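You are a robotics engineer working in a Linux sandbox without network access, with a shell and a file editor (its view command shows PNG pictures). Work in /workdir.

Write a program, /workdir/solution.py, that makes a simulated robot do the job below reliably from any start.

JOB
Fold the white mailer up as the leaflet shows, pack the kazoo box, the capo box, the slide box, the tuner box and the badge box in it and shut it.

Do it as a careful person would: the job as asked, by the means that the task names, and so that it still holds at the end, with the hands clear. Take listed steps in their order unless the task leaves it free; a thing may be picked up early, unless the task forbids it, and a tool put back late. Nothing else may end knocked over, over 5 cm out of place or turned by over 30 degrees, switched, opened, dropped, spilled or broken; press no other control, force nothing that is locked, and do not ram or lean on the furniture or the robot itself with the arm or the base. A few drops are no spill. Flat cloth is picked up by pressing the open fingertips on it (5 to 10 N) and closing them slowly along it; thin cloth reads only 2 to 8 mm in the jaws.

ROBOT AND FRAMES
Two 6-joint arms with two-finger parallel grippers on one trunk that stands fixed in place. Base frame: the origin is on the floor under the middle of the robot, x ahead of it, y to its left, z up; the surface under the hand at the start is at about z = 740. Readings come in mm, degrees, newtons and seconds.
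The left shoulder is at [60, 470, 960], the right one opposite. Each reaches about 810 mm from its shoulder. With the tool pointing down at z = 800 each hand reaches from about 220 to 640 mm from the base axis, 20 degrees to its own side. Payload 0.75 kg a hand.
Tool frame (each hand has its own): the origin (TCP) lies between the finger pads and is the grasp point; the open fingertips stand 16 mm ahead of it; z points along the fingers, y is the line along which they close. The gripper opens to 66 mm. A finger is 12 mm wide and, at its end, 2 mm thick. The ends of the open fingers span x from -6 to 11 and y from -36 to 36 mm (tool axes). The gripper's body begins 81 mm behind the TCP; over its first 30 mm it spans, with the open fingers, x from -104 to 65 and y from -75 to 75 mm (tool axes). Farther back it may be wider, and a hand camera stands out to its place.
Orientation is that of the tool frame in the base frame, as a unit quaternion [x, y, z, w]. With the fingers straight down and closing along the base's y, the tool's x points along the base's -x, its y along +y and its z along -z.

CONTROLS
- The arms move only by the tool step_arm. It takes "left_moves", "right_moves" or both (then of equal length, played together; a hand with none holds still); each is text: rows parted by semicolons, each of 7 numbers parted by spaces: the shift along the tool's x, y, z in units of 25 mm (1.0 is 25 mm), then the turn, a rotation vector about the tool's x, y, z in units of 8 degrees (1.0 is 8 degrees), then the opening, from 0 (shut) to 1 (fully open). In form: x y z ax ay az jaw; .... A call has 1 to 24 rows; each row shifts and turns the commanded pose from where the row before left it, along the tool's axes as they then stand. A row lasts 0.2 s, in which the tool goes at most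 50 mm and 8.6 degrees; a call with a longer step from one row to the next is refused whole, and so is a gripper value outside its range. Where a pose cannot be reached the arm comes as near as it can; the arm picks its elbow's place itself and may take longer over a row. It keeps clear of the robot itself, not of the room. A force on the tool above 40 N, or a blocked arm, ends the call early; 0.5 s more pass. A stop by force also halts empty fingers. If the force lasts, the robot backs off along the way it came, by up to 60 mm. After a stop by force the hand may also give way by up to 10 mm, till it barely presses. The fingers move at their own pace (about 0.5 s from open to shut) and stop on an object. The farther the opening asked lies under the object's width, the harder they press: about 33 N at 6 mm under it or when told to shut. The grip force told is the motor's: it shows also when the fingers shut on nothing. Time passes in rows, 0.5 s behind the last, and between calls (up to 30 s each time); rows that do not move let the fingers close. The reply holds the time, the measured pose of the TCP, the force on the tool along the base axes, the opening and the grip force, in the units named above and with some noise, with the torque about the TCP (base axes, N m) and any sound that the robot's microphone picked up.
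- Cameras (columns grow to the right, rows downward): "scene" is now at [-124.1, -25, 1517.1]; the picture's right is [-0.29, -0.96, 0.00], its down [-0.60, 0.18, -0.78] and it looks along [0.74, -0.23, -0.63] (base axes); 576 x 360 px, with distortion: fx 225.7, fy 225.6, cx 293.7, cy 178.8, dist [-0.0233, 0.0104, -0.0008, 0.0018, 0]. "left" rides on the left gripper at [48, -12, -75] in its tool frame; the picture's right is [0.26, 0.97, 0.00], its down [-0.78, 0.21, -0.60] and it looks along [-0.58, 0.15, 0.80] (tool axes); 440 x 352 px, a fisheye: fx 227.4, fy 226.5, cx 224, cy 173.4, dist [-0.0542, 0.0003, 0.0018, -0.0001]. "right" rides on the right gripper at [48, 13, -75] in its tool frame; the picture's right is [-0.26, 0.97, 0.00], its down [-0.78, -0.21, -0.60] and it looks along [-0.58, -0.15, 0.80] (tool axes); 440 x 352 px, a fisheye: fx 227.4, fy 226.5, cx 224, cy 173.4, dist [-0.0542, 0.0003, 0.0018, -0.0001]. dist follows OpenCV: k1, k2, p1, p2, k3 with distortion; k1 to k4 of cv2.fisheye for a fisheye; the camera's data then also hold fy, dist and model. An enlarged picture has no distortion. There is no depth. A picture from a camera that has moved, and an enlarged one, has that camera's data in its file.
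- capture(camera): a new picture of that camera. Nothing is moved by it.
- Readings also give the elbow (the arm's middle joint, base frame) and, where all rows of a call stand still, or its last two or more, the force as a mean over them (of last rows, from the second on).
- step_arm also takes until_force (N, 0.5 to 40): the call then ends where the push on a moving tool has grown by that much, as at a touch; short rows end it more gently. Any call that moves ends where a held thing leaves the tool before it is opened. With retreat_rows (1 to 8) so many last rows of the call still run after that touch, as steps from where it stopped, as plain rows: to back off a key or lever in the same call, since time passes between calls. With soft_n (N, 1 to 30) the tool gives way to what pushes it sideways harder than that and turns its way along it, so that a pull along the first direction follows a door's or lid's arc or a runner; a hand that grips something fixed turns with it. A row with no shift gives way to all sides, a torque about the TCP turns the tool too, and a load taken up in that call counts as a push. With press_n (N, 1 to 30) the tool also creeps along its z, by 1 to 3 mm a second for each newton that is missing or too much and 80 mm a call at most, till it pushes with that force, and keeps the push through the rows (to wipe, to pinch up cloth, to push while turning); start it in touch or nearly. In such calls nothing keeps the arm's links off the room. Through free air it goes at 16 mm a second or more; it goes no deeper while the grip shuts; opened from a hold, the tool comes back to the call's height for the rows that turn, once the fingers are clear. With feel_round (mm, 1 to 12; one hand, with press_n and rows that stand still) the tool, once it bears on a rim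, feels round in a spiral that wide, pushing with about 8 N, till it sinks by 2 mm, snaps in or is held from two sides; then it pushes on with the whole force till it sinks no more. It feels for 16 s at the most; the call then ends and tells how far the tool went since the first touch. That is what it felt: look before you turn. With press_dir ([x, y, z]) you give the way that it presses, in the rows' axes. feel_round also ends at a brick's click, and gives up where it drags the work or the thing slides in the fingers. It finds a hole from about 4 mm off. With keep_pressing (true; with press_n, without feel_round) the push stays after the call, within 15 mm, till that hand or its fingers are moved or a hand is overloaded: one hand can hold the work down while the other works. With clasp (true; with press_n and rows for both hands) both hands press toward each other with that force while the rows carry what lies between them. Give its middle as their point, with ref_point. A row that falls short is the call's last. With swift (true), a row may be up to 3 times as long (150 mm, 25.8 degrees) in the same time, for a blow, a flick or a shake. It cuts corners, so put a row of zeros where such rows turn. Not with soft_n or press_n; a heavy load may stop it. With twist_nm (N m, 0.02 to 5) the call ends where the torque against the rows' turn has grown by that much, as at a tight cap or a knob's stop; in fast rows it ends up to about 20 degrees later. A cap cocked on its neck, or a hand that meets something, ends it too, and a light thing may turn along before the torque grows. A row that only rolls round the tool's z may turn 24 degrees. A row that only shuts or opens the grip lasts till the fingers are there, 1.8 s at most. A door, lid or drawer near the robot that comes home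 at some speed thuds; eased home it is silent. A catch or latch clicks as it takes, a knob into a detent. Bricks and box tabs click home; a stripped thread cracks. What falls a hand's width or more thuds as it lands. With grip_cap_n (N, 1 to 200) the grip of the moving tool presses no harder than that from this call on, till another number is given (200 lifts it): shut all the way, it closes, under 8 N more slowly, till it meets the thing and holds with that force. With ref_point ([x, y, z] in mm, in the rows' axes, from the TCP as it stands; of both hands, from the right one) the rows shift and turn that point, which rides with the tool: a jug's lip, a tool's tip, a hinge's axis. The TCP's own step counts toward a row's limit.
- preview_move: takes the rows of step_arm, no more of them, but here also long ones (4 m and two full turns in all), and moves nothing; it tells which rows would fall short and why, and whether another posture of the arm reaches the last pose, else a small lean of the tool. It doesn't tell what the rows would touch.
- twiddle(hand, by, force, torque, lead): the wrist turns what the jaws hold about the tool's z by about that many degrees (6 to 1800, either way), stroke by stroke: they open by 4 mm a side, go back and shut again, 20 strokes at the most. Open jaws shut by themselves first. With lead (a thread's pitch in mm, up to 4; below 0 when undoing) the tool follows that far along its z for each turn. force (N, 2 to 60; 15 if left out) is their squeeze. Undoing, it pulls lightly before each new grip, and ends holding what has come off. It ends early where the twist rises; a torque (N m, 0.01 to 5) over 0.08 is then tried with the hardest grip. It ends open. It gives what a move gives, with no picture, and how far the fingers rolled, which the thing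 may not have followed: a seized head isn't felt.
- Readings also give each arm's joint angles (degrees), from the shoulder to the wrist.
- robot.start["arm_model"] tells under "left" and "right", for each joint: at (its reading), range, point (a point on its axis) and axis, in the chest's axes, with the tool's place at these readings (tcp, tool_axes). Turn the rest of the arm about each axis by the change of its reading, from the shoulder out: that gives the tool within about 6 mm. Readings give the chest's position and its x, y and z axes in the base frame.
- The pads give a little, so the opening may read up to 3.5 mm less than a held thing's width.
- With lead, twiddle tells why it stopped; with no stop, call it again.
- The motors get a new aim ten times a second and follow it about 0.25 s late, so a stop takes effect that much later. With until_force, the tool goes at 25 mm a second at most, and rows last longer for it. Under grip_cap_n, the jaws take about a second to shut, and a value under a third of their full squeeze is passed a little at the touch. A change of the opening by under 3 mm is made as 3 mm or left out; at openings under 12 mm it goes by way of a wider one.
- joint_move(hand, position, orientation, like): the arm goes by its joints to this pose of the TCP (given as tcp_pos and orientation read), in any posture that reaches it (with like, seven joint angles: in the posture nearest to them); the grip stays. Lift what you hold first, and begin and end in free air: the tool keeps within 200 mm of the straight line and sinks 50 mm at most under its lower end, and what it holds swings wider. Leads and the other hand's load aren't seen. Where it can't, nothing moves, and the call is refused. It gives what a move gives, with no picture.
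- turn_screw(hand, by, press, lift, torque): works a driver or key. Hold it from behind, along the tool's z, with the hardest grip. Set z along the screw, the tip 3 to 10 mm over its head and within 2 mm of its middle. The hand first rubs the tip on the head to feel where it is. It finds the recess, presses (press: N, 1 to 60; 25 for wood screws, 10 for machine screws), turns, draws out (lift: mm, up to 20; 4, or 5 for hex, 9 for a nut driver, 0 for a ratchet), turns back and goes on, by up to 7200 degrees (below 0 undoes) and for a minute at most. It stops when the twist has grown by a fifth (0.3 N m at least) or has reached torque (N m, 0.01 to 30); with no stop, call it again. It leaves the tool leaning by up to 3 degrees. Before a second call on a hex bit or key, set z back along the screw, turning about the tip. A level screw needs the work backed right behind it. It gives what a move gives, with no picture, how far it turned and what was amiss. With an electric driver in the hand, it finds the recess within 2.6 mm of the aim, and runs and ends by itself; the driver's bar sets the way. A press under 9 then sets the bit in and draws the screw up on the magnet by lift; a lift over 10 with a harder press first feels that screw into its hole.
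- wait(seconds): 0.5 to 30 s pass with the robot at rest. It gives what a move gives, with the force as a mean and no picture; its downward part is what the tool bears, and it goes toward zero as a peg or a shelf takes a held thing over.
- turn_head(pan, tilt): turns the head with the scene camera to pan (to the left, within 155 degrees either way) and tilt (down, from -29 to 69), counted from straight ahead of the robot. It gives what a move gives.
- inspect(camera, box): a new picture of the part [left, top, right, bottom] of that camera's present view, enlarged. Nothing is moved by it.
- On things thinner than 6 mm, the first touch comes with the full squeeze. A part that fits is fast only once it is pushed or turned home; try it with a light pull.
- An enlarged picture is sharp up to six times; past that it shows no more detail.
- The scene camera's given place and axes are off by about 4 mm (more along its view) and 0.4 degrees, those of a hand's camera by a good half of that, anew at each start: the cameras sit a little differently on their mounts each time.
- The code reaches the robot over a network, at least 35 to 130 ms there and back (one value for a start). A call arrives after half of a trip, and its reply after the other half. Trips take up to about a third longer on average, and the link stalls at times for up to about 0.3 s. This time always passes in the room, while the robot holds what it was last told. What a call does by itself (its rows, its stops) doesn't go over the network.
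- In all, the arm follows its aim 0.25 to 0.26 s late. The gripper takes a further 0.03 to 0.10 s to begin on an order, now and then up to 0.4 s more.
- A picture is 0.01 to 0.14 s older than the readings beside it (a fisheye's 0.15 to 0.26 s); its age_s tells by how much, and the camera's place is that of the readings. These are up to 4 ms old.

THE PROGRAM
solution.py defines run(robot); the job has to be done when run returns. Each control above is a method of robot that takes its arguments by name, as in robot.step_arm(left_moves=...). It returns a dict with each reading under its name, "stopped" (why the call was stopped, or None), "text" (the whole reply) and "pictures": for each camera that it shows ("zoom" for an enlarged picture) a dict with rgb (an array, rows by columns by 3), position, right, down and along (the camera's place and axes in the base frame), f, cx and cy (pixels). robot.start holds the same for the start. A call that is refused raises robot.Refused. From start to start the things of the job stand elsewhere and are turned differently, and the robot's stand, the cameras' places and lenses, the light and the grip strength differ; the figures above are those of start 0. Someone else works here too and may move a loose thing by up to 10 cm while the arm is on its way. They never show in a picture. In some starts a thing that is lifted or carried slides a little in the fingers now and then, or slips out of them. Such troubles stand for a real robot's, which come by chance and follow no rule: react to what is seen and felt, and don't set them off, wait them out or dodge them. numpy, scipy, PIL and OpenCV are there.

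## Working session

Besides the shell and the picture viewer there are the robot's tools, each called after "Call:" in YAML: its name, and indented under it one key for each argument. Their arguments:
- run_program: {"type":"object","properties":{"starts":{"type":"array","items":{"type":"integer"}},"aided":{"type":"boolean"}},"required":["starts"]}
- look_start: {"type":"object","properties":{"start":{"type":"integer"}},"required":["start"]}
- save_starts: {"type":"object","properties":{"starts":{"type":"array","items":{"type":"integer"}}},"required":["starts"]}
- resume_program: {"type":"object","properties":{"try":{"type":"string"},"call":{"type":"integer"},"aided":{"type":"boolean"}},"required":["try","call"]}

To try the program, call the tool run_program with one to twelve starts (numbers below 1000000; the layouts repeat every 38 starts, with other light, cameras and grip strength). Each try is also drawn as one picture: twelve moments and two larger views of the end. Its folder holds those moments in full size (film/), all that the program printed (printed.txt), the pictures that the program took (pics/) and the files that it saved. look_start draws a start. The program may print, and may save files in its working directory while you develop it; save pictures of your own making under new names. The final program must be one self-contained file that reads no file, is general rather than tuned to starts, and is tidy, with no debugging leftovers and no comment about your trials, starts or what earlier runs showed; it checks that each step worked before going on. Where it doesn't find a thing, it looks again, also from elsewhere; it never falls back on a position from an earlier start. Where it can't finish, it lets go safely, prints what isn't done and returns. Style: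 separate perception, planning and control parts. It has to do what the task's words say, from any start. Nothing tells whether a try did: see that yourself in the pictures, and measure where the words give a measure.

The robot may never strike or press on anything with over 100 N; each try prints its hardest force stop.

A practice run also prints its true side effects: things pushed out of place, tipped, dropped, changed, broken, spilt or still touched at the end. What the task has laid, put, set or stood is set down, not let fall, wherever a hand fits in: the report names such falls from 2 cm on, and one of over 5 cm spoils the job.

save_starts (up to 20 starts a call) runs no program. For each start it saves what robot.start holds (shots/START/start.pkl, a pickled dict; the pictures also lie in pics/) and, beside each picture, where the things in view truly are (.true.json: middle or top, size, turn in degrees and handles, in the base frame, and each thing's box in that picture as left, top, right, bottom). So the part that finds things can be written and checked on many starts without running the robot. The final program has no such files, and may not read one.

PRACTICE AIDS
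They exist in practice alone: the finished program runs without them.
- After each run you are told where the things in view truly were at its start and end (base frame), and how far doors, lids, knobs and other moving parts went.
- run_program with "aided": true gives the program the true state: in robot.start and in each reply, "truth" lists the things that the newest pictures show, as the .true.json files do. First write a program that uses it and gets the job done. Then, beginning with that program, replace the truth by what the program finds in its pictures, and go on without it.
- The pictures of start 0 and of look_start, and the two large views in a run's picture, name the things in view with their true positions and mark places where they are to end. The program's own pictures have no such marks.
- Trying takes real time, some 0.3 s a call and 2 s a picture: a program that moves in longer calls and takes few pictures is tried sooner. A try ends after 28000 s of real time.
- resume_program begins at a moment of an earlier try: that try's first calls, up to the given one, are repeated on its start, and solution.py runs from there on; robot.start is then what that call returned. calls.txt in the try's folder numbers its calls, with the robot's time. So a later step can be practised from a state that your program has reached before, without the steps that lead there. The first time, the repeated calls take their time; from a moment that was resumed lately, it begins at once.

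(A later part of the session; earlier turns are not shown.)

```bash
cd /workdir; cat src/a_geometry.py src/b_arms.py; python3 -m pyflakes --version; awk 'length>120{c++} END{print c}' src/[a-g]*.py
```

```text
"""Fold a roll-end mailer from its flat blank, pack five small boxes in it and shut it.

The file has five parts: models (geometry, arms, mailer), perception, planning, control and the job.
Units are millimetres, degrees and newtons. A pose is a 4 x 4 matrix; most functions also take stacks.
"""
import contextlib
import itertools
import re
from dataclasses import dataclass, field

import cv2
import numpy as np
from scipy import ndimage
from scipy.spatial import cKDTree
from scipy.spatial.transform import Rotation

TABLE = 740.0
LEFT, RIGHT = 'left', 'right'
X, Y, Z = np.eye(3)


class Setback(Exception):
    """A step went wrong in a way that a fresh look and another attempt may mend."""


class GiveUp(Exception):
    """The job cannot be carried on."""


# ======================================================================================================
# Models: geometry
# ======================================================================================================

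def sind(angle):
    return np.sin(np.radians(angle))


def cosd(angle):
    return np.cos(np.radians(angle))


def atand(y, x):
    return np.degrees(np.arctan2(y, x))


def wrap(angle, period=360):
    return (angle + period / 2) % period - period / 2


def norm(v):
    return np.linalg.norm(v, axis=-1)


def unit(v):
    v = np.asarray(v, float)
    return v / (norm(v)[..., None] + 1e-12)


def span(first, last, step):
    """Evenly spaced values from first to last, at most step apart."""
    return np.linspace(first, last, int(np.ceil(abs(last - first) / step - 1e-9)) + 1)


def grid(*axes):
    """All combinations of the given values, one per row."""
    return np.stack(np.meshgrid(*axes, indexing='ij'), -1).reshape(-1, len(axes)).astype(float)


def spin(axis, angle):
    """Rotation matrices about the x (0), y (1) or z (2) axis."""
    i, j = (axis + 1) % 3, (axis + 2) % 3
    R = np.zeros(np.shape(angle) + (3, 3))
    R[..., axis, axis] = 1
    R[..., i, i] = R[..., j, j] = cosd(angle)
    R[..., j, i] = sind(angle)
    R[..., i, j] = -R[..., j, i]
    return R


def turn(vector):
    return Rotation.from_rotvec(vector, degrees=True).as_matrix()


def turn_vector(pose):
    return Rotation.from_matrix(pose[..., :3, :3]).as_rotvec(degrees=True)


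def frame(R=np.eye(3), p=(0, 0, 0)):
    p = np.asarray(p, float)
    T = np.zeros(np.broadcast_shapes(R.shape[:-2], p.shape[:-1]) + (4, 4))
    T[..., :3, :3], T[..., :3, 3], T[..., 3, 3] = R, p, 1
    return T


def shift(x=0.0, y=0.0, z=0.0):
    return frame(p=(x, y, z))


def nudge(six):
    """The pose of a small shift (first three numbers) and rotation vector (last three)."""
    return frame(turn(six[..., 3:6]), six[..., :3])


def lying(place, z=TABLE):
    """The pose of a thing that lies level at place = (x, y, yaw)."""
    place = np.asarray(place, float)
    return frame(spin(2, place[..., 2]), place * [1, 1, 0] + Z * z)


def place_of(pose):
    return np.array([*pose[:2, 3], atand(pose[1, 0], pose[0, 0]) % 360])


def inverse(T):
    R = np.swapaxes(T[..., :3, :3], -1, -2)
    return frame(R, -(R @ T[..., :3, 3:])[..., 0])


def apply(T, points):
    points = np.asarray(points, float)
    if points.ndim == 1:
        return T[..., :3, :3] @ points + T[..., :3, 3]
    return points @ np.swapaxes(T[..., :3, :3], -1, -2) + T[..., None, :3, 3]


def glide(start, goals, step, angle=6.0):
    """Poses along straight lines from start through the goals, with bounded shifts and turns."""
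    poses = []
    for goal in goals:
        move, twist = goal[:3, 3] - start[:3, 3], turn_vector(inverse(start) @ goal)
        count = int(max(norm(move) / step, norm(twist) / angle)) + 1
        parts = np.arange(1, count + 1)[:, None] / count
        poses += list(frame(start[:3, :3] @ turn(parts * twist), start[:3, 3] + parts * move))
        start = goal
    return np.array(poses)


def robust_fit(residuals, spread, softness, start=None, rounds=4):
    """Parameters, a priori zero give or take spread, that explain the residuals in spite of outliers."""
    spread = np.asarray(spread, float)
    x = np.zeros(len(spread)) if start is None else np.array(start, float)
    for _ in range(rounds):
        e = residuals(x)
        J = np.stack([(residuals(x + d) - e) / 0.01 for d in np.eye(len(x)) * 0.01], 1)
        weight = 1 / (softness ** 2 + e ** 2) / 4
        x -= np.linalg.solve(J.T @ (J * weight[:, None]) + np.diag(spread ** -2), J.T @ (e * weight) + x / spread ** 2)
    return x
# ======================================================================================================
# Models: the arms
# ======================================================================================================

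SIDE, OTHER = {LEFT: -1, RIGHT: 1}, {LEFT: RIGHT, RIGHT: LEFT}
SHOULDER = {hand: np.array([60.0, -470 * side, 960]) for hand, side in SIDE.items()}
UPPER_ARM, FOREARM, HAND = np.array([60.0, 0, 300]), 300.0, 200.0
JOINT_LOW = np.array([-175, -104, 2, -175, -105, -175.0])
JOINT_HIGH = np.array([175, 70, 178, 175, 126, 175.0])
FULL_OPENING, FULL_SQUEEZE = 66.0, 200
TIP = np.array([2.5, 0, 16])                      # between the fingertips, tool frame
TRUNK_FRONT = 184.0                               # the hands stay ahead of this

# Corners of the gripper's body, and spheres (x, y, z, radius) that cover it.
HAND_CORNERS = np.vstack([grid((-19, 21), (-75, 75), (-72, -97)), grid([-104], (-22, 22), (-95, -118)),
                          grid([65], (-22, 22), (-72, -88)), grid((-35, 35), (-35, 35), (-130, -200))])
HAND_SPHERES = np.vstack([grid([1], (-54, -27, 0, 27, 54), [-84], [23]), grid([0], [0], (-130, -165, -200), [36]),
                          [[46, 0, -80, 24], [-78, 0, -105, 28], [-45, 0, -100, 22]]])
FOREARM_SPHERES = np.linspace(0.2, 1, 5)          # shares of the way from wrist to elbow

# The soft joints: give under gravity (deg per N m), under a push (N m per deg), and their dead band (deg).
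SAG = np.array([0, 0.175, 0.1, 0.5, 0.3, 0])
STIFFNESS = np.array([2.9, 4.4, 5.0, 1.0, 2.3, 0.45])
DEAD_BAND = np.array([0.155, 0.55, 0.45, 0.18, 0.28, 0.19])
DEAD_BAND_PER_LOAD = np.array([0, 0.42, 0, 0, 0, 0])


def links(hand, q):
    """Elbow, wrist and the orientations of the six links."""
    signs = (SIDE[hand], 1, 1, SIDE[hand], 1, SIDE[hand])
    turns = [spin(axis, sign * q[..., i]) for i, (axis, sign) in enumerate(zip((2, 1, 1, 2, 1, 2), signs))]
    R = list(itertools.accumulate(turns, np.matmul))
    elbow = SHOULDER[hand] + R[1] @ UPPER_ARM
    return elbow, elbow + R[2][..., 2] * FOREARM, R


def tool_pose(hand, q):
    _, wrist, R = links(hand, q)
    return frame(R[5], wrist + R[5][..., 2] * HAND)


def joint_angles(hand, T):
    """Inverse kinematics with the elbow up and the wrist bent forward; NaN where out of reach."""
    w = T[..., :3, 3] - T[..., :3, 2] * HAND - SHOULDER[hand]
    upper, crook = norm(UPPER_ARM), atand(UPPER_ARM[0], UPPER_ARM[2])
    with np.errstate(invalid='ignore'):
        bend = np.degrees(np.arccos((norm(w) ** 2 - upper ** 2 - FOREARM ** 2) / (2 * upper * FOREARM)))
    pan = atand(w[..., 1], w[..., 0])
    lift = atand(norm(w[..., :2]), w[..., 2]) - atand(FOREARM * sind(bend), upper + FOREARM * cosd(bend))
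    M = np.swapaxes(spin(2, pan) @ spin(1, lift + bend), -1, -2) @ T[..., :3, :3]
    side = SIDE[hand]
    return np.stack([side * pan, lift - crook, bend + crook, side * atand(M[..., 1, 2], M[..., 0, 2]),
                     atand(norm(M[..., :2, 2]), M[..., 2, 2]), side * atand(M[..., 2, 1], -M[..., 2, 0])], -1)


def joint_axes(hand, q):
    """A point on each joint's axis, and its direction."""
    elbow, wrist, R = links(hand, q)
    side, shoulder = SIDE[hand], SHOULDER[hand]
    return (np.array([shoulder, shoulder, elbow, wrist, wrist, wrist]),
            np.array([side * Z, R[0][:, 1], R[0][:, 1], side * R[2][:, 2], R[3][:, 1], side * R[5][:, 2]]))


def joint_torques(hand, q, point, force):
    """Torques (N m) about the six axes of a force that acts at a point."""
    origins, axes = joint_axes(hand, q)
    return (np.cross(point - origins, force) * axes).sum(1) / 1000


def compliance(hand, q, part):
    """By how many millimetres a part of the hand gives upward for each newton."""
    torques = joint_torques(hand, q, apply(tool_pose(hand, q), part), Z)
    return 1000 * np.radians(torques @ (torques / STIFFNESS))


def gravity_torques(hand, q):
    elbow, wrist, R = links(hand, q)
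    masses = ((2, 0.79, SHOULDER[hand] + R[1] @ [20, 0, 205]), (3, 0.74, elbow + 0.6 * (wrist - elbow)),
              (6, 0.95, wrist + R[5][:, 2] * 90))
    return sum(joint_torques(hand, q, centre, -9.81 * mass * Z) * (np.arange(6) < borne_by)
               for borne_by, mass, centre in masses)


def finger_spheres(opening):
    return np.array([[2.5, side * (opening / 2 + out), z, radius] for side in (-1, 1)
                     for out, z, radius in ((1, 10, 6), (3, -10, 10), (7, -35, 15), (10, -60, 19))])


def arm_spheres(hand, q, opening):
    """Centres and radii of spheres that cover fingers, gripper and forearm."""
    elbow, wrist, _ = links(hand, q)
    spheres = np.vstack([finger_spheres(opening), HAND_SPHERES])
    forearm = wrist[..., None, :] + (elbow - wrist)[..., None, :] * FOREARM_SPHERES[:, None]
    centres = np.concatenate([apply(tool_pose(hand, q), spheres[:, :3]), forearm], -2)
    return centres, np.r_[spheres[:, 3], [40] * len(FOREARM_SPHERES)]


def pointing(point, along, closing, part=TIP):
    """The tool pose that puts a part of the hand at a point, with given finger and closing directions."""
    along = unit(along)
    closing = unit(closing - along * np.dot(closing, along))
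    R = np.stack([np.cross(closing, along), closing, along], 1)
    return frame(R, point - R @ part)


def fingertip(side, opening):
    return TIP + Y * side * (opening / 2 + 0.5)


@dataclass
class Kinematics:
    """One arm's map between joint readings and where its tool really is."""
    hand: str
    offsets: np.ndarray = field(default_factory=lambda: np.zeros(6))
    displacement: np.ndarray = field(default_factory=lambda: np.zeros(3))

    def pose(self, q):
        return shift(*self.displacement) @ tool_pose(self.hand, q + self.offsets)

    def joints(self, T):
        return joint_angles(self.hand, shift(*-self.displacement) @ T) - self.offsets

    def spheres(self, q, opening):
        centres, radii = arm_spheres(self.hand, q + self.offsets, opening)
        return centres + self.displacement, radii

    def silhouette(self, q, opening):
        """Generous spheres round all that may hide things from the head: the arm and its half of the trunk."""
        centres, radii = self.spheres(q, opening)
        shoulder = SHOULDER[self.hand]
        trunk, upper_arm = np.linspace(shoulder * [1, 0, 1], shoulder, 10), np.linspace(shoulder, links(self.hand, q)[0], 8)
        return np.vstack([centres, trunk, upper_arm]), np.r_[radii + 16, [95] * 10, [75] * 8]


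def read_pose(reply, hand):
    return frame(Rotation.from_quat(reply[hand + '_orientation']).as_matrix(), reply[hand + '_tcp_pos'])


def read_joints(reply, hand):
    """The joint readings, sharpened with the finer digits of the pose reading."""
    q = np.delete(np.array(reply[hand + '_joint angles'], float), 2)
    read, model = read_pose(reply, hand), tool_pose(hand, q)
    origins, axes = joint_axes(hand, q)
    rates = np.vstack([np.radians(np.cross(axes, model[:3, 3] - origins).T) / 0.25, axes.T / 0.06, np.eye(6) / 0.05])
    gaps = np.r_[(read - model)[:3, 3] / 0.25, turn_vector(read @ inverse(model)) / 0.06, np.zeros(6)]
    return q + np.linalg.lstsq(rates, gaps, rcond=None)[0]
52
python3.13: No module named pyflakes
```

```bash
cd /workdir; cat src/d1_pictures.py
```

```text
# ======================================================================================================
# Perception: pictures
# ======================================================================================================

def stated_pose(picture):
    u, _, v = np.linalg.svd(np.array([picture['right'], picture['down'], picture['along']]).T)
    return frame(u @ v, picture['position'])


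def sample(image, pixels):
    """Bilinear samples of an image at any array of (column, row) places."""
    flat = np.asarray(pixels, np.float32).reshape(-1, 2)
    padded = np.vstack([flat, np.zeros((-len(flat) % 1024, 2), np.float32)]).reshape(-1, 1024, 2)
    values = cv2.remap(image, padded, None, cv2.INTER_LINEAR, borderMode=cv2.BORDER_REPLICATE)
    return values.reshape((-1,) + image.shape[2:])[:len(flat)].reshape(pixels.shape[:-1] + image.shape[2:])


class Shot:
    """A picture with its lens and the best known pose of its camera."""

    def __init__(self, picture, correction=np.eye(4)):
        self.picture = picture
        self.rgb = picture['rgb'].astype(np.float32)
        self.pose = stated_pose(picture) @ correction
        self.size = np.array(self.rgb.shape[1::-1])

    def project(self, points, pose=None):
        """Pixels of points, as seen from the camera's pose or from other poses."""
        lens = self.picture
        x, y, z = np.moveaxis(apply(inverse(self.pose if pose is None else pose), points), -1, 0)
        if lens.get('model') == 'fisheye':
            r = np.hypot(x, y) + 1e-9
            angle = np.arctan2(r, z)
            scale = angle * np.polyval([*lens['dist'][3::-1], 1], angle ** 2) / r
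            a, b = x * scale, y * scale
        else:
            a, b = x / np.maximum(z, 1), y / np.maximum(z, 1)
            if lens.get('model') == 'radial':
                k1, k2, p1, p2, k3 = lens['dist']
                r2 = a * a + b * b
                scale = np.polyval([k3, k2, k1, 1], r2)
                a, b = (a * scale + 2 * p1 * a * b + p2 * (r2 + 2 * a * a),
                        b * scale + 2 * p2 * a * b + p1 * (r2 + 2 * b * b))
        return np.stack([lens['f'] * a + lens['cx'], lens.get('fy', lens['f']) * b + lens['cy']], -1)

    def holds(self, pixels, border=3):
        return ((pixels > border) & (pixels < self.size - 1 - border)).all(-1)

    def cross_directions(self, points, tangents, pose=None):
        """Pixels of points on edges, and the unit normals of those edges in the picture."""
        pixels = self.project(points, pose)
        along = unit(self.project(points + tangents, pose) - pixels)
        return pixels, along[..., ::-1] * [1, -1]


class EdgeMap:
    """How clearly a picture shows an edge of a given direction at each pixel, from 0 to 1."""
    DIRECTIONS = 12

    def __init__(self, shot, faint=0.02):
        self.shot = shot
        logarithm = cv2.GaussianBlur(np.log(shot.rgb + 25), (0, 0), 0.7)
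        gx, gy = (cv2.Sobel(logarithm, cv2.CV_32F, *order, scale=1 / 8) for order in ((1, 0), (0, 1)))
        channels = []
        for angle in np.arange(self.DIRECTIONS) * 180 / self.DIRECTIONS:
            c, s = float(cosd(angle)), float(sind(angle))
            kernel = cv2.warpAffine(np.pad(np.ones((7, 1), np.float32) / 7, ((0, 0), (3, 3))),
                                    cv2.getRotationMatrix2D((3, 3), -angle, 1), (7, 7))
            across, along = (norm(cv2.filter2D(g, -1, kernel)) / 3 ** 0.5 for g in (gx * c + gy * s, gy * c - gx * s))
            strength = np.maximum(across - 1.5 * along, 0)
            channels.append(strength ** 2 / (strength ** 2 + faint ** 2))
        self.layers = {0: np.stack(channels, -1)}

    def layer(self, slack):
        """The map with every edge smeared over slack pixels."""
        if slack not in self.layers:
            disc = cv2.getStructuringElement(cv2.MORPH_ELLIPSE, (2 * (slack // 2) + 1,) * 2)
            self.layers[slack] = cv2.GaussianBlur(cv2.dilate(self.layers[0], disc), (0, 0), slack / 2)
        return self.layers[slack]

    def evidence(self, points, tangents, slack=0):
        pixels, normals = self.shot.cross_directions(points, tangents)
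        direction = np.rint(atand(normals[..., 1], normals[..., 0]) * self.DIRECTIONS / 180).astype(int)
        u, v = np.moveaxis(np.rint(np.clip(pixels, 0, self.shot.size - 1)).astype(int), -1, 0)
        return self.layer(slack)[v, u, direction % self.DIRECTIONS] * self.shot.holds(pixels, 1)


def card_white(shot, mailer):
    """The colour of the well lit card in a picture."""
    pixels = shot.project(apply(mailer.pose, shell(mailer.angles)))
    if not shot.holds(pixels).any():
        raise Setback('the mailer is out of view')
    return np.percentile(sample(shot.rgb, pixels[shot.holds(pixels)]), 70, axis=0)


def in_batches(function, rows, size=2000):
    return np.concatenate([function(rows[i:i + size]) for i in range(0, len(rows), size)])


# ======================================================================================================
# Perception: the flat blank, which also serves to calibrate the cameras and arms
# ======================================================================================================

BLANK_RIM, BLANK_NORMALS = rim_samples(BLANK_OUTLINE, 6, 14)
CELL = 5.0
MAP_X, MAP_Y = np.arange(0, 1200, CELL), np.arange(-1100, 700, CELL)


def top_view(shot, z=TABLE):
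    """The picture spread out over the map of the table; black where it does not reach."""
    pixels = shot.project(grid(MAP_X, MAP_Y, [z])).reshape(len(MAP_X), len(MAP_Y), 2)
    smooth = cv2.GaussianBlur(shot.rgb, (0, 0), shot.picture['f'] / 600)
    return sample(smooth, pixels) * shot.holds(pixels, 1)[..., None]


def map_cells(points):
    """Row and column of points in the map of the table."""
    return (np.asarray(points)[..., :2] - [MAP_X[0], MAP_Y[0]]) / CELL


def map_mask(polygon):
    mask = np.zeros((len(MAP_X), len(MAP_Y)), np.uint8)
    return cv2.fillPoly(mask, [np.rint(map_cells(polygon)[:, ::-1]).astype(np.int32)], 1) > 0


def find_blank(shot):
    """The rough place of the flat blank, and how well its shape fits there (1 is perfect)."""
    paleness = top_view(shot).min(2)
    white = np.percentile(paleness[:160, 40:260], 96)
    votes = np.clip((paleness / white - 0.7) * 6, -1, 1).astype(np.float32)
    votes[paleness < 0.25 * white] = -0.3
    reach, best = 80, (-1, None)
    votes = np.pad(votes, reach, constant_values=-0.3)
    for yaw in range(0, 360, 3):
        corners = np.array(BLANK_OUTLINE) @ spin(2, yaw)[:2, :2].T / CELL + reach
        shape = cv2.fillPoly(np.zeros((2 * reach + 1,) * 2, np.float32), [np.rint(corners[:, ::-1]).astype(np.int32)], 1)
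        inner, halo = cv2.erode(shape, np.ones((9, 9))), cv2.dilate(shape, np.ones((9, 9))) - shape
        template = (shape / shape.sum() + (shape - inner) / (shape - inner).sum() - 2 * halo / halo.sum()) / 4
        _, fit, _, (column, row) = cv2.minMaxLoc(cv2.matchTemplate(votes, template, cv2.TM_CCORR))
        if fit > best[0]:
            best = fit, np.array([MAP_X[row], MAP_Y[column], yaw])
    return best[1], best[0]


@dataclass
class Sighting:
    """Points of the blank's rim, and the lines in a picture on which they were seen."""
    shot: Shot
    points: np.ndarray
    pixels: np.ndarray
    normals: np.ndarray

    def misfit(self, camera, bloom=0.0):
        return ((self.shot.project(self.points, camera) - self.pixels) * self.normals).sum(1) + bloom


def trace_blank(shot, camera, blank, reach):
    """Looks up to reach pixels to either side of the expected rim for the step from white to the table."""
    points, outward = apply(blank, BLANK_RIM + Z * CARD), BLANK_NORMALS @ blank[:3, :3].T
    pixels, normals = shot.cross_directions(points, np.cross(outward, Z), camera)
    normals *= np.sign(((shot.project(points + outward, camera) - pixels) * normals).sum(1))[:, None]
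    steps = np.arange(-reach - 3, reach + 3.01, 0.5)
    colours = sample(shot.rgb, pixels[:, None] + normals[:, None] * steps[:, None])
    pale, white = colours.min(2), np.percentile(shot.rgb.min(2), 97)
    drop = (pale[:, :-12] + pale[:, 2:-10] + pale[:, 4:-8] - pale[:, 8:-4] - pale[:, 10:-2] - pale[:, 12:]) / 3
    merit = np.minimum(drop, 2.5 * (pale[:, 5:-7] - pale[:, 7:-5])) * (1 - 0.3 * np.abs(steps[6:-6]) / reach)
    merit *= (pale[:, 1:-11] > 0.6 * white) & (colours[:, 11:-1].max(2) > 0.26 * white)
    best = merit.argmax(1)
    profile = np.take_along_axis(pale, best[:, None] + np.arange(1, 12), 1)
    whiteness = (profile[:, 1:-1] - profile[:, -1:]) / (profile[:, :1] - profile[:, -1:] + 1e-3)
    offset = steps[best + 6] + (np.clip(whiteness, 0, 1).sum(1) - 4.5) / 2
    ahead = unit(apply(inverse(camera), points))[:, 2] > 0.55
    keep = (merit.max(1) > 0.15 * white) & shot.holds(pixels, 5) & ahead
    return Sighting(shot, points[keep], (pixels + normals * offset[:, None])[keep], normals[keep])


def aim_at_blank(shot, camera, blank):
    """The turn of the camera about itself at which the blank's rim parts white from darker best."""
    poses = camera @ frame(turn(grid(span(-10, 10, 1), span(-10, 10, 1), span(-6, 6, 3))))
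    rim, outward = apply(blank, BLANK_RIM[::2] + Z * CARD), BLANK_NORMALS[::2] @ blank[:3, :3].T
    pale = cv2.GaussianBlur(shot.rgb.min(2), (0, 0), 2)
    pale = np.maximum(pale, 0.45 * np.percentile(pale, 97))
    inside, outside = shot.project(rim - 6 * outward, poses), shot.project(rim + 6 * outward, poses)
    return poses[((sample(pale, inside) - sample(pale, outside)) * shot.holds(outside)).sum(1).argmax()]


def fit_camera(shot, camera, blank, reaches):
    """The camera's pose from the blank's rim, and the share of the rim's points that agree with it."""
    for reach in reaches:
        sighting = trace_blank(shot, camera, blank, reach)
        if len(sighting.points) < 20:
            return camera, 0.0
        x = robust_fit(lambda x: sighting.misfit(camera @ nudge(x), x[6]), [10] * 3 + [2] * 3 + [0.3], 0.12 * reach)
        camera = camera @ nudge(x)
    return camera, float(np.sum(np.abs(sighting.misfit(camera, x[6])) < 0.8)) / len(BLANK_RIM)


def level_scene_camera(shot, place):
    """The blank's exact place, and the correction of the scene camera's pose that lays it on the table."""
    camera, share = fit_camera(shot, shot.pose, lying(place), (16, 10, 6, 4, 3))
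    sighting = trace_blank(shot, camera, lying(place), 3)

    def residuals(x):
        return sighting.misfit(lying(place) @ inverse(lying(place + x[6:9])) @ shot.pose @ nudge(x), x[9])

    x = np.zeros(10)
    for softness in (30, 3, 0.5):
        x = robust_fit(residuals, [3, 3, 5, 0.5, 0.5, 0.5, 100, 100, 30, 0.5], softness, x)
    return place + x[6:9], nudge(x), share


class ArmCalibration:
    """Finds an arm's joint offsets from what its hand camera sees of the flat blank."""
    SPREAD = [3] * 6 + [5] * 3 + [2.5] * 3 + [0.4] * 3 + [0.4]

    def __init__(self, hand, blank):
        self.hand, self.blank = hand, blank
        self.x = np.zeros(len(self.SPREAD))     # joint offsets, displacement, the camera's seat, bloom
        self.views, self.sightings = [], []

    @property
    def kinematics(self):
        return Kinematics(self.hand, self.x[:6].copy(), self.x[6:9].copy())

    def camera(self, x, q, mount):
        return Kinematics(self.hand, x[:6], x[6:9]).pose(q) @ mount @ nudge(x[9:15])

    def add(self, shot, q, mount):
        """Takes in a picture, if the blank is found in it."""
        camera = aim_at_blank(shot, self.camera(self.x, q, mount), self.blank.pose)
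        camera, share = fit_camera(shot, camera, self.blank.pose, (16, 10, 6, 4, 3, 3))
        sighting = trace_blank(shot, camera, self.blank.pose, 3)
        if share > 0.2 and share * len(BLANK_RIM) > 0.8 * len(sighting.points):
            self.views.append((q, mount))
            self.sightings.append(sighting)
            self.solve((20, 4, 1))

    def residuals(self, x):
        return np.concatenate([s.misfit(self.camera(x, *view), x[15]) for s, view in zip(self.sightings, self.views)])

    def solve(self, softnesses):
        for softness in softnesses:
            self.x = robust_fit(self.residuals, self.SPREAD, softness, self.x, 2)

    def is_sound(self):
        return len(self.views) >= 5 and np.median(np.abs(self.residuals(self.x))) < 1.0

    def white(self):
        """The card's colour, from the views that are least overexposed."""
        whites = np.array([card_white(sighting.shot, self.blank) for sighting in self.sightings])
        return np.median(whites[whites.max(1) <= np.median(whites.max(1))], 0)


# ======================================================================================================
# Perception: the table and what else stands on it
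# ======================================================================================================

TABLE_DEPTH, HIDDEN_BY_TRUNK = 790.0, 245.0


@dataclass
class Survey:
    table: np.ndarray       # masks over the map
    clutter: np.ndarray
    board: np.ndarray
    leaflet: np.ndarray     # place


def wire_samples(corners, step):
    """Points and tangents along a line through the corners."""
    corners = np.array(corners, float)
    pieces = [(a + unit(b - a) * s, unit(b - a)) for a, b in zip(corners, corners[1:])
              for s in span(step / 3, norm(b - a) - step / 3, step)]
    return np.array([p for p, _ in pieces]), np.array([t for _, t in pieces])


def find_leaflet(shot):
    """The place at which the frame of the standing leaflet best meets edges, with a pale face within."""
    face = LEAFLET_FACE
    points, tangents = wire_samples([*face, face[0]], 30)
    inner = face.mean(0) + 0.85 * (points[::2] - face.mean(0))
    edges, colours = EdgeMap(shot, 0.04), cv2.GaussianBlur(shot.rgb, (0, 0), 2)
    pale = np.clip((2 * colours.min(2) - colours.max(2)) / 90, 0, 1)

    def merit(places, slack):
        poses = lying(places)
        rim = edges.evidence(apply(poses, points), apply(frame(poses[:, :3, :3]), tangents), slack)
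        return rim.mean(1) + sample(pale, shot.project(apply(poses, inner))).mean(1)

    places = grid(span(520, 1100, 14), span(-550, 350, 14), span(-126, -54, 6))
    seeds = places[np.argsort(-in_batches(lambda p: merit(p, 6), places))[:40]]
    for step, slack in ((5, 3), (2, 0)):
        places = (seeds[:, None] + grid(*[span(-2, 2, 1)] * 3) * [step, step, step / 3]).reshape(-1, 3)
        seeds = places[np.argsort(-in_batches(lambda p: merit(p, slack), places))[:40]]
    return seeds[0]


def survey_table(shot, blank):
    """Where the green table lies, and where things other than the blank take up room on it."""
    red, green, blue = np.moveaxis(top_view(shot) + 8, 2, 0)
    felt = ndimage.binary_opening((green > 1.045 * np.maximum(red, blue)) & (green > 55), iterations=3)
    labels, count = ndimage.label(felt)
    areas = ndimage.sum(felt, labels, range(1, count + 1))
    felt = np.isin(labels, 1 + np.flatnonzero(areas > 0.08 * areas.max()))
    (near, far), (right, left) = (axis[felt.sum(1 - i) > 3][[0, -1]] for i, axis in enumerate((MAP_X, MAP_Y)))
    if near < HIDDEN_BY_TRUNK:
        near = np.clip(far - TABLE_DEPTH, 150, near)
    table = map_mask([(near, right), (far, right), (far, left), (near, left)])
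    coloured = (red > 1.3 * blue) & (red > 1.06 * green) | (blue > 1.22 * red) & (blue > green)
    card = ndimage.binary_dilation(map_mask(apply(blank, np.c_[BLANK_OUTLINE, np.zeros(len(BLANK_OUTLINE))])))
    clutter = ndimage.binary_opening(coloured & table & ~card, iterations=2)
    clutter = ndimage.binary_fill_holes(ndimage.binary_closing(clutter, iterations=5))
    wood = clutter & (red > 1.3 * blue) & (red < 1.42 * green) & (green > 1.15 * blue)
    labels, count = ndimage.label(ndimage.binary_opening(wood))
    patch = labels == 1 + np.argmax(ndimage.sum(wood, labels, range(1, count + 1)))
    corners = cv2.boxPoints(cv2.minAreaRect(np.argwhere(patch).astype(np.int32)))
    board = map_mask(corners * CELL + [MAP_X[0], MAP_Y[0]])
    return Survey(table, clutter & ~ndimage.binary_dilation(board, iterations=2), board, find_leaflet(shot))
```

```bash
cd /workdir; cat src/e1_room.py; sed -n 1,60p src/f_control.py
```

```text
# ======================================================================================================
# Planning: room to move
# ======================================================================================================

LOADED_BOARD, CLOTH_HEIGHT = 35.0, 55.0
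PARKED = {hand: pointing(np.array([285, -540 * side, 1045.0]), -Z, Y) for hand, side in SIDE.items()}


class Room:
    """Distances to what must not be touched: the robot's trunk, the leaflet and the things on the table."""

    def __init__(self, survey=None, load=LOADED_BOARD):
        x, y = np.meshgrid(MAP_X, MAP_Y, indexing='ij')
        heights, self.table = np.zeros(x.shape), np.ones(x.shape, bool)
        if survey:
            self.table = survey.table
            heights[survey.clutter] = CLOTH_HEIGHT
            heights[survey.board] = BOARD_HEIGHT
            heights[ndimage.binary_erosion(survey.board, iterations=3)] = load
            across, back, _ = apply(inverse(lying(survey.leaflet)), np.dstack([x, y, x * 0])).transpose(2, 0, 1)
            (_, foot, _), _, (half, ridge, top), _ = LEAFLET_FACE
            easel = (np.abs(across) < half + 5) & (back > foot - 5) & (back < -foot)
            heights[easel] = np.interp(back, [foot - 10, ridge], [0, top])[easel]
        levels = np.arange(0, 400, CELL)
        taken = (levels < heights[..., None]) | ((x < TRUNK_FRONT)[..., None] & (levels > 25))
        self.distances, self.insets = self.depths(~taken), self.depths(self.table)

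    @staticmethod
    def depths(mask):
        return ((ndimage.distance_transform_edt(mask) - ndimage.distance_transform_edt(~mask)) * CELL).astype(np.float32)

    @staticmethod
    def look_up(values, points):
        cells = (np.nan_to_num(points) - [MAP_X[0], MAP_Y[0], TABLE]) / CELL + 0.5
        return values[tuple(np.clip(cells[..., i], 0, n - 1).astype(np.int32) for i, n in enumerate(values.shape))]

    def clearance(self, points):
        return self.look_up(self.distances, points) - CELL / 2

    def inset(self, points):
        """How far points lie within the table's edge."""
        return self.look_up(self.insets, points) - CELL / 2


def joint_path(arm, poses):
    """Joint readings along a path of poses, without jumps of the wrist."""
    return np.unwrap(arm.joints(poses), period=360, axis=-2)


def joint_leeway(q):
    """How far a posture is from the joints' ends, from a stretched elbow and from a straight wrist."""
    ends = np.minimum(q - JOINT_LOW, JOINT_HIGH - 3 - q).min(-1)
    return np.nan_to_num(np.minimum(ends, np.minimum((q[..., 2] - 27) * 0.7, q[..., 4] - 12)), nan=-50)


def ease(arm, room, paths):
    """The least leeway along paths (..., n, 4, 4), in degrees of the joints and half millimetres of room."""
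    spheres = np.vstack([HAND_SPHERES, [[*TIP - 5 * Z, 5], [0, 0, -35, 22]]])
    free = (room.clearance(apply(paths, spheres[:, :3])) - spheres[:, 3]).min(-1) / 2
    q = joint_path(arm, paths)
    flips = (np.abs(np.diff(q[..., 3], axis=-1)) > 100).any(-1)
    return np.minimum(joint_leeway(q), free).min(-1) - 30 * flips


def plan_travel(arm, room, start, goal, opening, obstacles, load=0):
    """A joint path between two postures that keeps off the table, the room and the obstacle points."""
    tree = cKDTree(obstacles)

    def clearances(path):
        centres, radii = arm.spheres(path, opening)
        radii[0] += load
        fixed = np.minimum(room.clearance(centres), centres[..., 2] - TABLE) - radii
        return np.minimum(fixed[:, :-len(FOREARM_SPHERES)].min(1), (tree.query(centres)[0] - radii).min(1))

    def through(postures):
        return np.vstack([start] + [np.linspace(a, b, int(np.abs(b - a).max() / 2.5) + 2)[1:]
                                    for a, b in zip([start] + postures, postures)])

    def raised(q, height):
        pose = arm.pose(q)
        inward = unit((SHOULDER[arm.hand] + 150 * X - pose[:3, 3]) * [1, 1, 0])
        options = arm.joints(np.array([shift(*(height * Z + pull * inward)) @ pose for pull in (0, 30, 60, 100)]))
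        return list(options[joint_leeway(options) > 0][:1])

    routes = [[]] + [raised(start, up) + raised(goal, down) for up, down in
                     ((0, 50), (50, 0), (50, 50), (110, 110), (0, 170), (170, 0), (170, 170), (240, 240))]
    routes += [raised(start, up) + [arm.joints(PARKED[arm.hand])] + raised(goal, up) for up in (0, 80, 170)]
    best = (-np.inf, None)
    for route in routes:
        path = through(route + [goal])
        free = clearances(path)
        steps = np.arange(len(path))
        wanted = np.minimum(np.minimum(free[0] + 2 * steps, free[-1] + 2 * steps[::-1]) - 4, 22)
        spare = (free - wanted).min()
        if spare >= 0:
            return path[::-2][::-1]
        if spare > best[0]:
            best = spare, path
    if best[0] < -15:
        raise Setback(f'no free way for the {arm.hand} hand')
    return best[1]


def plan_calibration(arm, room, blank, mount, count):
    """Postures, as unlike each other as may be, from which the hand camera sees much of the blank."""
    rng = np.random.default_rng(0)
    n = 6000
    tilt = spin(2, rng.uniform(-180, 180, n))
    R = tilt @ spin(0, rng.uniform(0, 55, n)) @ np.swapaxes(tilt, 1, 2) @ spin(2, rng.uniform(-180, 180, n)) @ spin(1, 180)
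    tips = apply(blank, rng.uniform((-200, -450, 55), (200, 300, 150), (n, 3)))
    poses = frame(R, tips - R @ TIP)
    rim = apply(inverse(poses @ mount), apply(blank, BLANK_RIM[::3]))
    seen = (np.abs(rim[..., 0]) < 1.1 * rim[..., 2]) & (rim[..., 1] > -0.8 * rim[..., 2]) & (rim[..., 1] < 0.3 * rim[..., 2])
    worth = (seen * np.minimum(300 / norm(rim), 1)).mean(1)
    usable = (ease(arm, room, poses[:, None]) > 14) & (apply(poses, HAND_CORNERS)[..., 2].min(1) > TABLE + 50)
    order = np.argsort(-worth * usable)[:max(min(np.sum(usable & (worth > 0.3)), 500), min(usable.sum(), 60))]
    postures = arm.joints(poses[order])
    scaled = postures / (postures.std(0) + 1e-6)
    chosen = [0]
    while len(chosen) < count:
        chosen.append(int(norm(scaled[:, None] - scaled[chosen]).min(1).argmax()))
    tour = [chosen.pop(0)]
    while chosen:
        tour.append(chosen.pop(int(np.abs(postures[chosen] - postures[tour[-1]]).max(1).argmin())))
    return postures[tour]
# ======================================================================================================
# Control: moving the soft arms
# ======================================================================================================

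class Arm:
    """What an arm is meant to do, and the command that makes its soft joints do it."""

    def __init__(self, hand, reply):
        self.hand = hand
        self.kinematics, self.camera_seat, self.camera_white = Kinematics(hand), np.eye(4), None
        self.opening = FULL_OPENING
        self.push, self.push_at = np.zeros(3), TIP
        self.rest_at(read_joints(reply, hand))
        self.sent = self.command(self.goal)

    def rest_at(self, q):
        self.goal, self.heading, self.trim = q, np.zeros(6), np.zeros(6)

    def command(self, q):
        """Leads the wanted posture by the joints' sag and dead band, and by the give that makes the push."""
        point = apply(tool_pose(self.hand, q), self.push_at)
        give = SAG * gravity_torques(self.hand, q) - joint_torques(self.hand, q, point, self.push) / STIFFNESS
        return q - give + self.heading * (DEAD_BAND + DEAD_BAND_PER_LOAD * np.abs(give)) + self.trim

    def advance(self, q):
        self.heading = np.clip(self.heading + (q - self.goal) / 0.12, -1, 1)
        self.goal = q
        return self.command(q)

    def rows_needed(self, command):
        step = inverse(tool_pose(self.hand, self.sent)) @ tool_pose(self.hand, command)
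        return int(max(norm(step[:3, 3]) / 46, norm(turn_vector(step)) / 8)) + 1

    def row(self, command, opening):
        step = inverse(tool_pose(self.hand, self.sent)) @ tool_pose(self.hand, command)
        self.sent, self.opening = command, float(np.clip(opening, 0, FULL_OPENING))
        return ' '.join(f'{v:.5f}' for v in (*step[:3, 3] / 25, *turn_vector(step) / 8, self.opening / FULL_OPENING))


class Rig:
    """The robot, moved in true poses."""
    ROWS_PER_CALL = 24

    def __init__(self, robot):
        self.robot, self.reply = robot, robot.start
        self.arms = {hand: Arm(hand, robot.start) for hand in SIDE}
        self.clicks = 0

    def call(self, name, **arguments):
        try:
            reply = getattr(self.robot, name)(**arguments)
        except self.robot.Refused as refusal:
            raise Setback(f'{name} was refused: {refusal}') from refusal
        if 'left_tcp_pos' in reply:
            self.reply = reply
        self.clicks += str(reply.get('heard') or '').count('click')
        return reply

    def picture(self, camera, box=None):
        if box is None:
```

```bash
cd /workdir; sed -n 1,366p src/e2_strokes.py
```

```text
# ======================================================================================================
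# Planning: the strokes of the hands, in the mailer's frame
# ======================================================================================================

AMPLE = 12.0        # leeway beyond which a place or variant is no better
LID_CREASED = 20


def leaning(angle, toward):
    """A finger direction that is turned from straight down toward a level direction."""
    return toward * sind(angle) - Z * cosd(angle)


class Stroke:
    """One hand's way of doing one thing to the mailer. It has variants, of which the first are preferred."""
    hand, variants = RIGHT, [1, -1]
    base, variant, arm = np.eye(4), None, None

    def keys(self):
        """Poses that outline the stroke."""
        raise NotImplementedError

    def merits(self, arms, room, poses):
        """The leeway of each variant for each pose of the mailer."""
        self.base, paths = np.eye(4), []
        for self.variant in self.variants:
            paths.append(self.keys())
        paths = np.array(paths)
        grazing = apply(paths, HAND_CORNERS)[..., 2].min((1, 2)) < 2
        leeway = in_batches(lambda some: ease(arms[self.hand], room, some[:, None, None] @ paths), poses, 200)
        return np.minimum(leeway, AMPLE) - 100 * grazing - 0.4 * np.arange(len(paths)) / 2

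    def bind(self, arms, room, pose):
        """Picks the best variant, and from now on gives poses in the base frame."""
        merits = self.merits(arms, room, pose[None])[0]
        self.base, self.variant, self.arm = pose, self.variants[merits.argmax()], arms[self.hand]
        return self


class Straddle(Stroke):
    """One finger pins the card inside a hinge while the other takes the panel by its edge and folds it.

    A low panel is lifted by leaning the hand with the edge stuck to the outer finger; a steep one is pushed over.
    The path is a list of (lean, opening). In a section across the hinge, u runs inward from it.
    """
    variants = [(sign, roll) for roll in (0, 8, -8, 16, -16, 24, -24) for sign in (1, -1)]
    FLAT, STEEP, LANDING_LEAN = 7, 43, -6.5

    def __init__(self, crease, angle):
        self.hinge, self.length, self.angle = hinge_frame(crease.panel), crease.length, angle
        self.flat, self.lifting = angle < self.FLAT, angle < self.STEEP
        if self.flat:
            self.variants = self.variants[:6]
        self.pin = min(64 + self.edge(angle)[0], self.length + 9)
        if self.lifting:
            self.pin = min(self.pin - 2.5, 14)
            self.path = self.lifting_path(33 if self.flat else 52)
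        else:
            self.path = self.pushing_path(crease.overbend)

    def edge(self, angle, face=-1):
        """The section point of the panel's free edge, on its outer (-1) or inner (1) face."""
        return np.array([-self.length * cosd(angle) + face * CARD / 2 * sind(angle),
                         CARD / 2 + self.length * sind(angle) + face * CARD / 2 * cosd(angle)])

    def lifting_path(self, last_lean):
        lean = np.arange(0, last_lean + 0.1, 1.5)
        height = max(self.length * sind(self.angle) - CARD, 0)
        u, z = self.pin + height * sind(lean), CARD / 2 + height * cosd(lean)
        along = z * sind(lean) - u * cosd(lean)
        opening = np.sqrt(np.maximum(along ** 2 - u ** 2 - z ** 2 + self.length ** 2, 0)) - along - 0.087 * height
        return list(zip(lean, np.minimum(opening, FULL_OPENING)))

    def pushing_path(self, last_angle):
        path, pin, radius = [], np.array([self.pin, CARD]), min(0.62 * self.length, 0.75 * self.pin)

        def from_finger(point, lean):
            return (point - pin) @ [-cosd(lean), sind(lean)], (point - pin) @ [sind(lean), cosd(lean)]

        def gap(angle, lean):
            across, up = from_finger(self.edge(angle, 1), lean)
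            return across + 0.087 * up

        for angle in np.arange(self.angle, last_angle + 0.1, 3.0):
            outward = -np.array([sind(angle), cosd(angle)])
            touch = np.array([-radius * cosd(angle), CARD / 2 + radius * sind(angle)]) + CARD / 2 * outward - pin
            lean = np.clip(min((angle - max(self.angle, 60)) * 0.8, atand(touch[1], -touch[0])), 0, 46)
            while angle > 120 and gap(angle, lean) < 2 and lean < 46:
                lean += 0.5
            if angle > 120 and gap(angle, lean) < 0:
                break
            across, up = from_finger(self.edge(angle), lean)
            opening = across - 0.087 * max(up, 0) if angle - lean < 95 else (
                (CARD / 2 - outward @ [self.pin, CARD / 2]) / (outward @ [-cosd(lean), sind(lean)]))
            path.append((lean, min(opening, FULL_OPENING)))
        return path

    def pad(self, opening):
        """The part of the inner finger that bears on the card."""
        sign, roll = self.variant
        return fingertip(sign, opening) - 6 * np.sign(roll) * X

    def at(self, lean=0.0, opening=FULL_OPENING, z=1.0, back=0.0):
        sign, roll = self.variant
        R = pointing(np.zeros(3), leaning(lean, -X), sign * X)[:3, :3] @ spin(1, roll)
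        return self.base @ self.hinge @ frame(R, np.array([self.pin - back, 0, z]) - R @ self.pad(opening))

    def inward(self):
        return (self.base @ self.hinge)[:3, 0]

    def on_outer_finger(self, lean):
        return self.at(lean, z=max(-2 - FULL_OPENING * sind(lean), 1))

    def start_at(self, lean):
        """Makes the path begin at the lean at which both fingers were felt to bear."""
        self.path = [(a + lean + 1.5, opening) for a, opening in self.path]

    def clear_path(self):
        """The path, as far as the arm can follow it and the gripper's body stays off the table."""
        poses = np.array([self.at(*step) for step in self.path])
        clear = (apply(poses, HAND_CORNERS)[..., 2].min(1) > TABLE + 5) & (joint_leeway(joint_path(self.arm, poses)) > -1)
        clear[:4] = True
        path = np.array(self.path)[np.logical_and.accumulate(clear)]
        return path if self.lifting else self.gradual([(0, FULL_OPENING), *path])

    def way_back(self, path, pose, opening):
        """From where the hand has got to on the path, to the open hand nearly upright."""
        lean = atand(-self.inward() @ pose[:3, 2], -pose[2, 2])
        if self.lifting:
            steps = [(lean, d) for d in np.arange(min(opening, 65), FULL_OPENING, 3)]
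            steps += [(a, FULL_OPENING) for a in np.arange(lean, 5, -5)]
        else:
            steps = [(lean, opening)] + [(a, d) for a, d in path[::-2] if d > opening]
        return self.gradual([(min(a, 45 + d / 8), d) for a, d in steps + [(steps[-1][0], FULL_OPENING)]])

    @staticmethod
    def gradual(steps):
        """More steps where the jaws would move faster than the arm can make up for."""
        return np.vstack([steps[0]] + [np.linspace(a, b, int(abs(a[1] - b[1]) / 3.5) + 2)[1:] for a, b in zip(steps, steps[1:])])

    def merits(self, arms, room, poses):
        """Close to the shoulder the joints' friction takes up much of the push that a flat panel needs."""
        reach = norm((poses @ self.hinge)[:, :2, 3] - SHOULDER[RIGHT][:2])[:, None]
        return np.minimum(super().merits(arms, room, poses), (reach - 240) / 10 if self.flat else AMPLE)

    def keys(self):
        steps = [step for step in self.path if step[0] < 47]
        first = self.LANDING_LEAN if self.flat else 0
        return [self.at(first, z=85), self.at(first, z=4)] + [self.at(*steps[i]) for i in (len(steps) // 3, 2 * len(steps) // 3, -1)]


class EarRoll(Stroke):
    """Pinches an ear from above and swings it far in, past where it is to rest."""
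    OVERBEND, RADIUS, DEPTH, WALL = 158, 42, 13, 83

    def __init__(self, side, end, angles):
        self.name, self.wall, self.side, self.end = f'{side} {end} ear', f'{side} wall', SIDES[side], -1 if end == 'front' else 1
        self.angle = angles[self.name]
        held = np.array([self.side * (156.8 - self.DEPTH / 2), self.end * (EAR_Y + self.RADIUS), CARD / 2])
        drawn = apply(folded(self.name, angles), held) - apply(folded(self.name, {**angles, self.wall: self.WALL}), held)
        self.drawn = shift(*drawn[:2])

    def at(self, angle, depth=DEPTH):
        point = np.array([self.side * (156.8 - depth), self.end * (EAR_Y + self.RADIUS), CARD / 2])
        return (self.base @ self.drawn @ folded(self.name, {self.wall: self.WALL, self.name: angle})
                @ pointing(point, -self.side * X, self.variant * Z))

    def keys(self):
        return [self.at(self.angle, -50)] + [self.at(a) for a in np.linspace(self.angle, self.OVERBEND, 5)]


class WallGrip(Stroke):
    """Pinches a side wall from above, to hold or to move the whole mailer."""
    variants = [(sign, lean) for lean in (0, 15, -15, 30, -30) for sign in (1, -1)]
    DEPTH = 23

    def __init__(self, side, y, angle, stations, last_angle=None):
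        self.name, self.side, self.y, self.angle = f'{side} wall', SIDES[side], y, angle
        self.stations, self.last_angle = stations, last_angle or angle

    def at(self, angle=None, depth=DEPTH, moved=np.eye(4)):
        sign, lean = self.variant
        point = np.array([self.side * (SIDE_X + SIDE_LENGTH - depth), self.y, CARD / 2])
        return (self.base @ moved @ folded(self.name, {self.name: self.angle if angle is None else angle})
                @ pointing(point, -self.side * X * cosd(lean) - Y * sind(lean), sign * Z))

    def keeps_off(self, card):
        """Drops the variants in which the hand's body would touch the card, and tells whether any are left."""
        clear = []
        for self.variant in self.variants:
            if (card.query(apply(self.at(), HAND_SPHERES[:, :3]))[0] > HAND_SPHERES[:, 3]).all():
                clear.append(self.variant)
        self.variants = clear
        return bool(clear)

    def keys(self):
        last = self.at(self.last_angle, moved=self.stations[-1])
        return [shift(z=65) @ self.at(), *(self.at(moved=moved) for moved in self.stations), last, shift(z=65) @ last]


class Drag(Stroke):
    """Slides the flat blank with shut fingertips pressed on its base."""
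    variants = [(heading, lean) for lean in (0, 25, -25) for heading in (0, 90, 180, 270)]

    def __init__(self, stations):
        self.stations = stations

    def at(self, moved, z):
        heading, lean = self.variant
        R = spin(2, heading)
        return self.base @ moved @ pointing(np.array([0, 70, z]), leaning(lean, R @ X), R @ Y)

    def keys(self):
        return [self.at(self.stations[0], 80), self.at(self.stations[-1], 80)] + [self.at(moved, 4) for moved in self.stations]


class FrontRoll(Stroke):
    """The shut left fingers get under the blank's end, lift the front wall and push the inner wall over it.

    They push close to the top of the wall, so that the first of the two hinges there is creased the more. The right
    hand tips the tray up to let them under, and may then slide it toward the left arm.
    Steps are (u, z, share of the tipping, share of the slide).
    """
    hand, variants = LEFT, [1]
    ALONG, LEAN, HEADROOM, RADIUS = 85, 33, 42, 26
    LEAVE = [(10, 66, 0, 1), (-20, 72, 0, 1), (-60, 110, 0, 1)]

    def __init__(self, wall, curl, slide):
        self.slide, self.sprung_back = slide, curl > 40
        end_u, end_z = self.on_card(wall, curl, ROLL_LENGTH)
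        rise = 0 if self.sprung_back else max(self.HEADROOM - end_z, 0)
        self.tipping = atand(rise, self.ALONG + SIDE_X)
        if self.sprung_back:
            radius = np.interp(curl, [90, 110], [self.RADIUS, 14])
            u, z = self.on_card(wall, curl, radius)
            self.approach = [(-120, 120, 0, 0), (u - 22, z + 20, 0, 0)]
            self.onset = [(u - 3, z + 2, 0, 0)]
            self.lift = [(*self.on_card(wall + share * (90 - wall), curl, radius), 0, share) for share in (0.25, 0.5, 0.75, 1)]
            self.turn_in = [((6, 9), [(*self.on_card(90, np.clip(curl, 65, 85), radius - 2), 0, 1)])]
        else:
            z = end_z + rise - self.HEADROOM + 6
            self.approach = [(-140, 110, 1, 0), (-140, max(z, 40), 1, 0), (end_u - 4, z, 1, 0)]
            self.onset = [(end_u + 10, z, 1, 0), (end_u + 10 + rise / 8, z + 2, 0, 0)]
            self.lift = self.arc(min(atand(z, -end_u - 10) + 8, 72), 82)
            self.turn_in = [((8, 4), [self.over(angle) for angle in (0, 20, 42)]), ((4, 9), [self.over(54), self.over(66)])]

    @staticmethod
    def on_card(wall, curl, distance):
        """The point at a distance beyond the top of the front wall."""
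        return -53 * cosd(wall) - distance * cosd(wall + curl), CARD / 2 + 53 * sind(wall) + distance * sind(wall + curl)

    @staticmethod
    def arc(first, last):
        angle = span(first, last, 10)
        radius = np.interp(angle, [12, 26, 45, 60, 82], [90, 87, 83, 80, 77])
        share = np.interp(angle, [max(first, 30), last], [0, 1])
        return list(zip(-radius * cosd(angle), CARD / 2 + radius * sind(angle), 0 * share, share))

    def over(self, angle):
        """A step on a small circle round the top of the upright wall."""
        return *self.on_card(90, angle, self.RADIUS), 0, 1

    def inward(self):
        return self.base[:3, 1]

    def fine_steps(self, steps):
        scale = [1, 1, 3.7 * self.tipping, self.slide]
        return np.vstack([np.linspace(a, b, int(norm(np.subtract(a, b) * scale) / 5) + 2)[1:] for a, b in zip(steps, steps[1:])])

    def moved(self, tipped, slid):
        """What the right hand does to the tray."""
        return shift(-SIDE_X, -self.slide * slid) @ frame(spin(1, -self.tipping * tipped)) @ shift(SIDE_X)

    def at(self, u, z, _, slid):
        return (self.base @ self.moved(0, slid) @ hinge_frame('front wall')
                @ pointing(np.array([u, -self.ALONG, z]), leaning(self.LEAN, X), Y))

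    def keys(self):
        return [self.at(*step) for step in self.approach + self.lift[1::2] + [steps[-1] for _, steps in self.turn_in]]


class TuckIn(Stroke):
    """Straddles the front wall and draws the inner wall down against it, while the outer finger backs the wall up.

    Steps are (u, z, lean, opening).
    """
    variants = [-1]
    ALONG = -73
    HOVER = [(60, 125, 15, 62), (34, 104, 3, 62), (37, 78, 3, 62)]
    LAND = [(37, 78, 3, 62), (37, 54, 3, 58), (35, 44, 2, 46), (32, 34, 1, 38), (29, 25, 0, 32)]
    DRAW = [(29, 25, 0, 32), (22, 16, 0, 25), (9, 12, 0, 9)]

    def __init__(self, roll):
        self.moved, self.left_hand = roll.moved(0, 1), roll.at(*roll.over(70))

    def merits(self, arms, room, poses):
        """The forearm has to keep clear of the left hand, which still holds the wall."""
        leeway = super().merits(arms, room, poses)
        centres, radii = arm_spheres(RIGHT, arms[RIGHT].joints(poses @ self.at(*self.LAND[-1])), 0)
        left = apply(tool_pose(LEFT, arms[LEFT].joints(poses @ self.left_hand)), HAND_SPHERES[:, :3])
        forearm = slice(-len(FOREARM_SPHERES), None)
        gaps = norm(centres[:, forearm, None] - left[:, None]) - radii[forearm, None] - HAND_SPHERES[:, 3]
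        return np.fmin(leeway, gaps.min((1, 2))[:, None] - 38)

    def at(self, u, z, lean, opening):
        return self.base @ self.moved @ hinge_frame('front wall') @ pointing(
            np.array([u, -self.ALONG, z]), leaning(lean, -X), self.variant * X, fingertip(self.variant, opening))

    def rebase(self, pose):
        self.base, self.moved = pose, np.eye(4)

    def astride(self, u, z):
        return self.at(u, z, 0, -1)

    def path(self, steps):
        """The poses and openings for one row after the other."""
        steps = np.vstack([np.linspace(a, b, 5)[1:] for a, b in zip(steps, steps[1:])])
        return [self.at(*step) for step in steps], steps[:, 3]

    def wedged(self, lean):
        """The inner fingertip at the foot of the inner wall, and the outer finger against the top of the front wall."""
        return self.at(9, 11, lean, 9 * cosd(lean) + 44 * sind(lean))

    def keys(self):
        return [self.at(*step) for step in self.HOVER + self.DRAW[::2]] + [self.astride(14, 100), self.wedged(20)]


class TopPress(Stroke):
    """The shut fingertips press on top of the double wall, which drives its tabs home in their slots."""
    variants = [(along, lean, sign) for lean in (0, 8) for along in (0, 40, -40) for sign in (1, -1)]

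    def at(self, z):
        along, lean, sign = self.variant
        return self.base @ hinge_frame('front wall') @ pointing(np.array([7, along, z]), leaning(lean, -X), sign * Y)

    def keys(self):
        return [self.at(120), self.at(52)]


class Clamp(Stroke):
    """The left hand holds the tray down by its near wall."""
    hand, variants = LEFT, [1]

    def at(self, depth, back=0):
        return self.base @ pointing(np.array([SIDE_X, -35 - back, 53.5 - depth]), leaning(42, Y), X)

    def keys(self):
        return [self.at(-70, 30), self.at(20), self.at(-40, 120)]


class EarFlatten(Stroke):
    """Sweeps a back ear flat against its side wall, so that it springs back to a right angle."""
    variants = [-1]
    OVERBEND = 184

    def __init__(self, side, angle):
        self.side, self.name, self.wall, self.angle = SIDES[side], f'{side} back ear', f'{side} wall', angle

    def at(self, angle, up=0):
        point = apply(folded(self.name, {self.wall: 89, self.name: angle}), [self.side * 156.8, EAR_Y + 40, -8])
        return self.base @ pointing(point + up * Z, leaning(15, -Y), self.variant * X, TIP - 18 * Z)

    def keys(self):
        return [self.at(self.angle - 16, 70)] + [self.at(a) for a in np.linspace(self.angle - 16, self.OVERBEND, 3)]
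```

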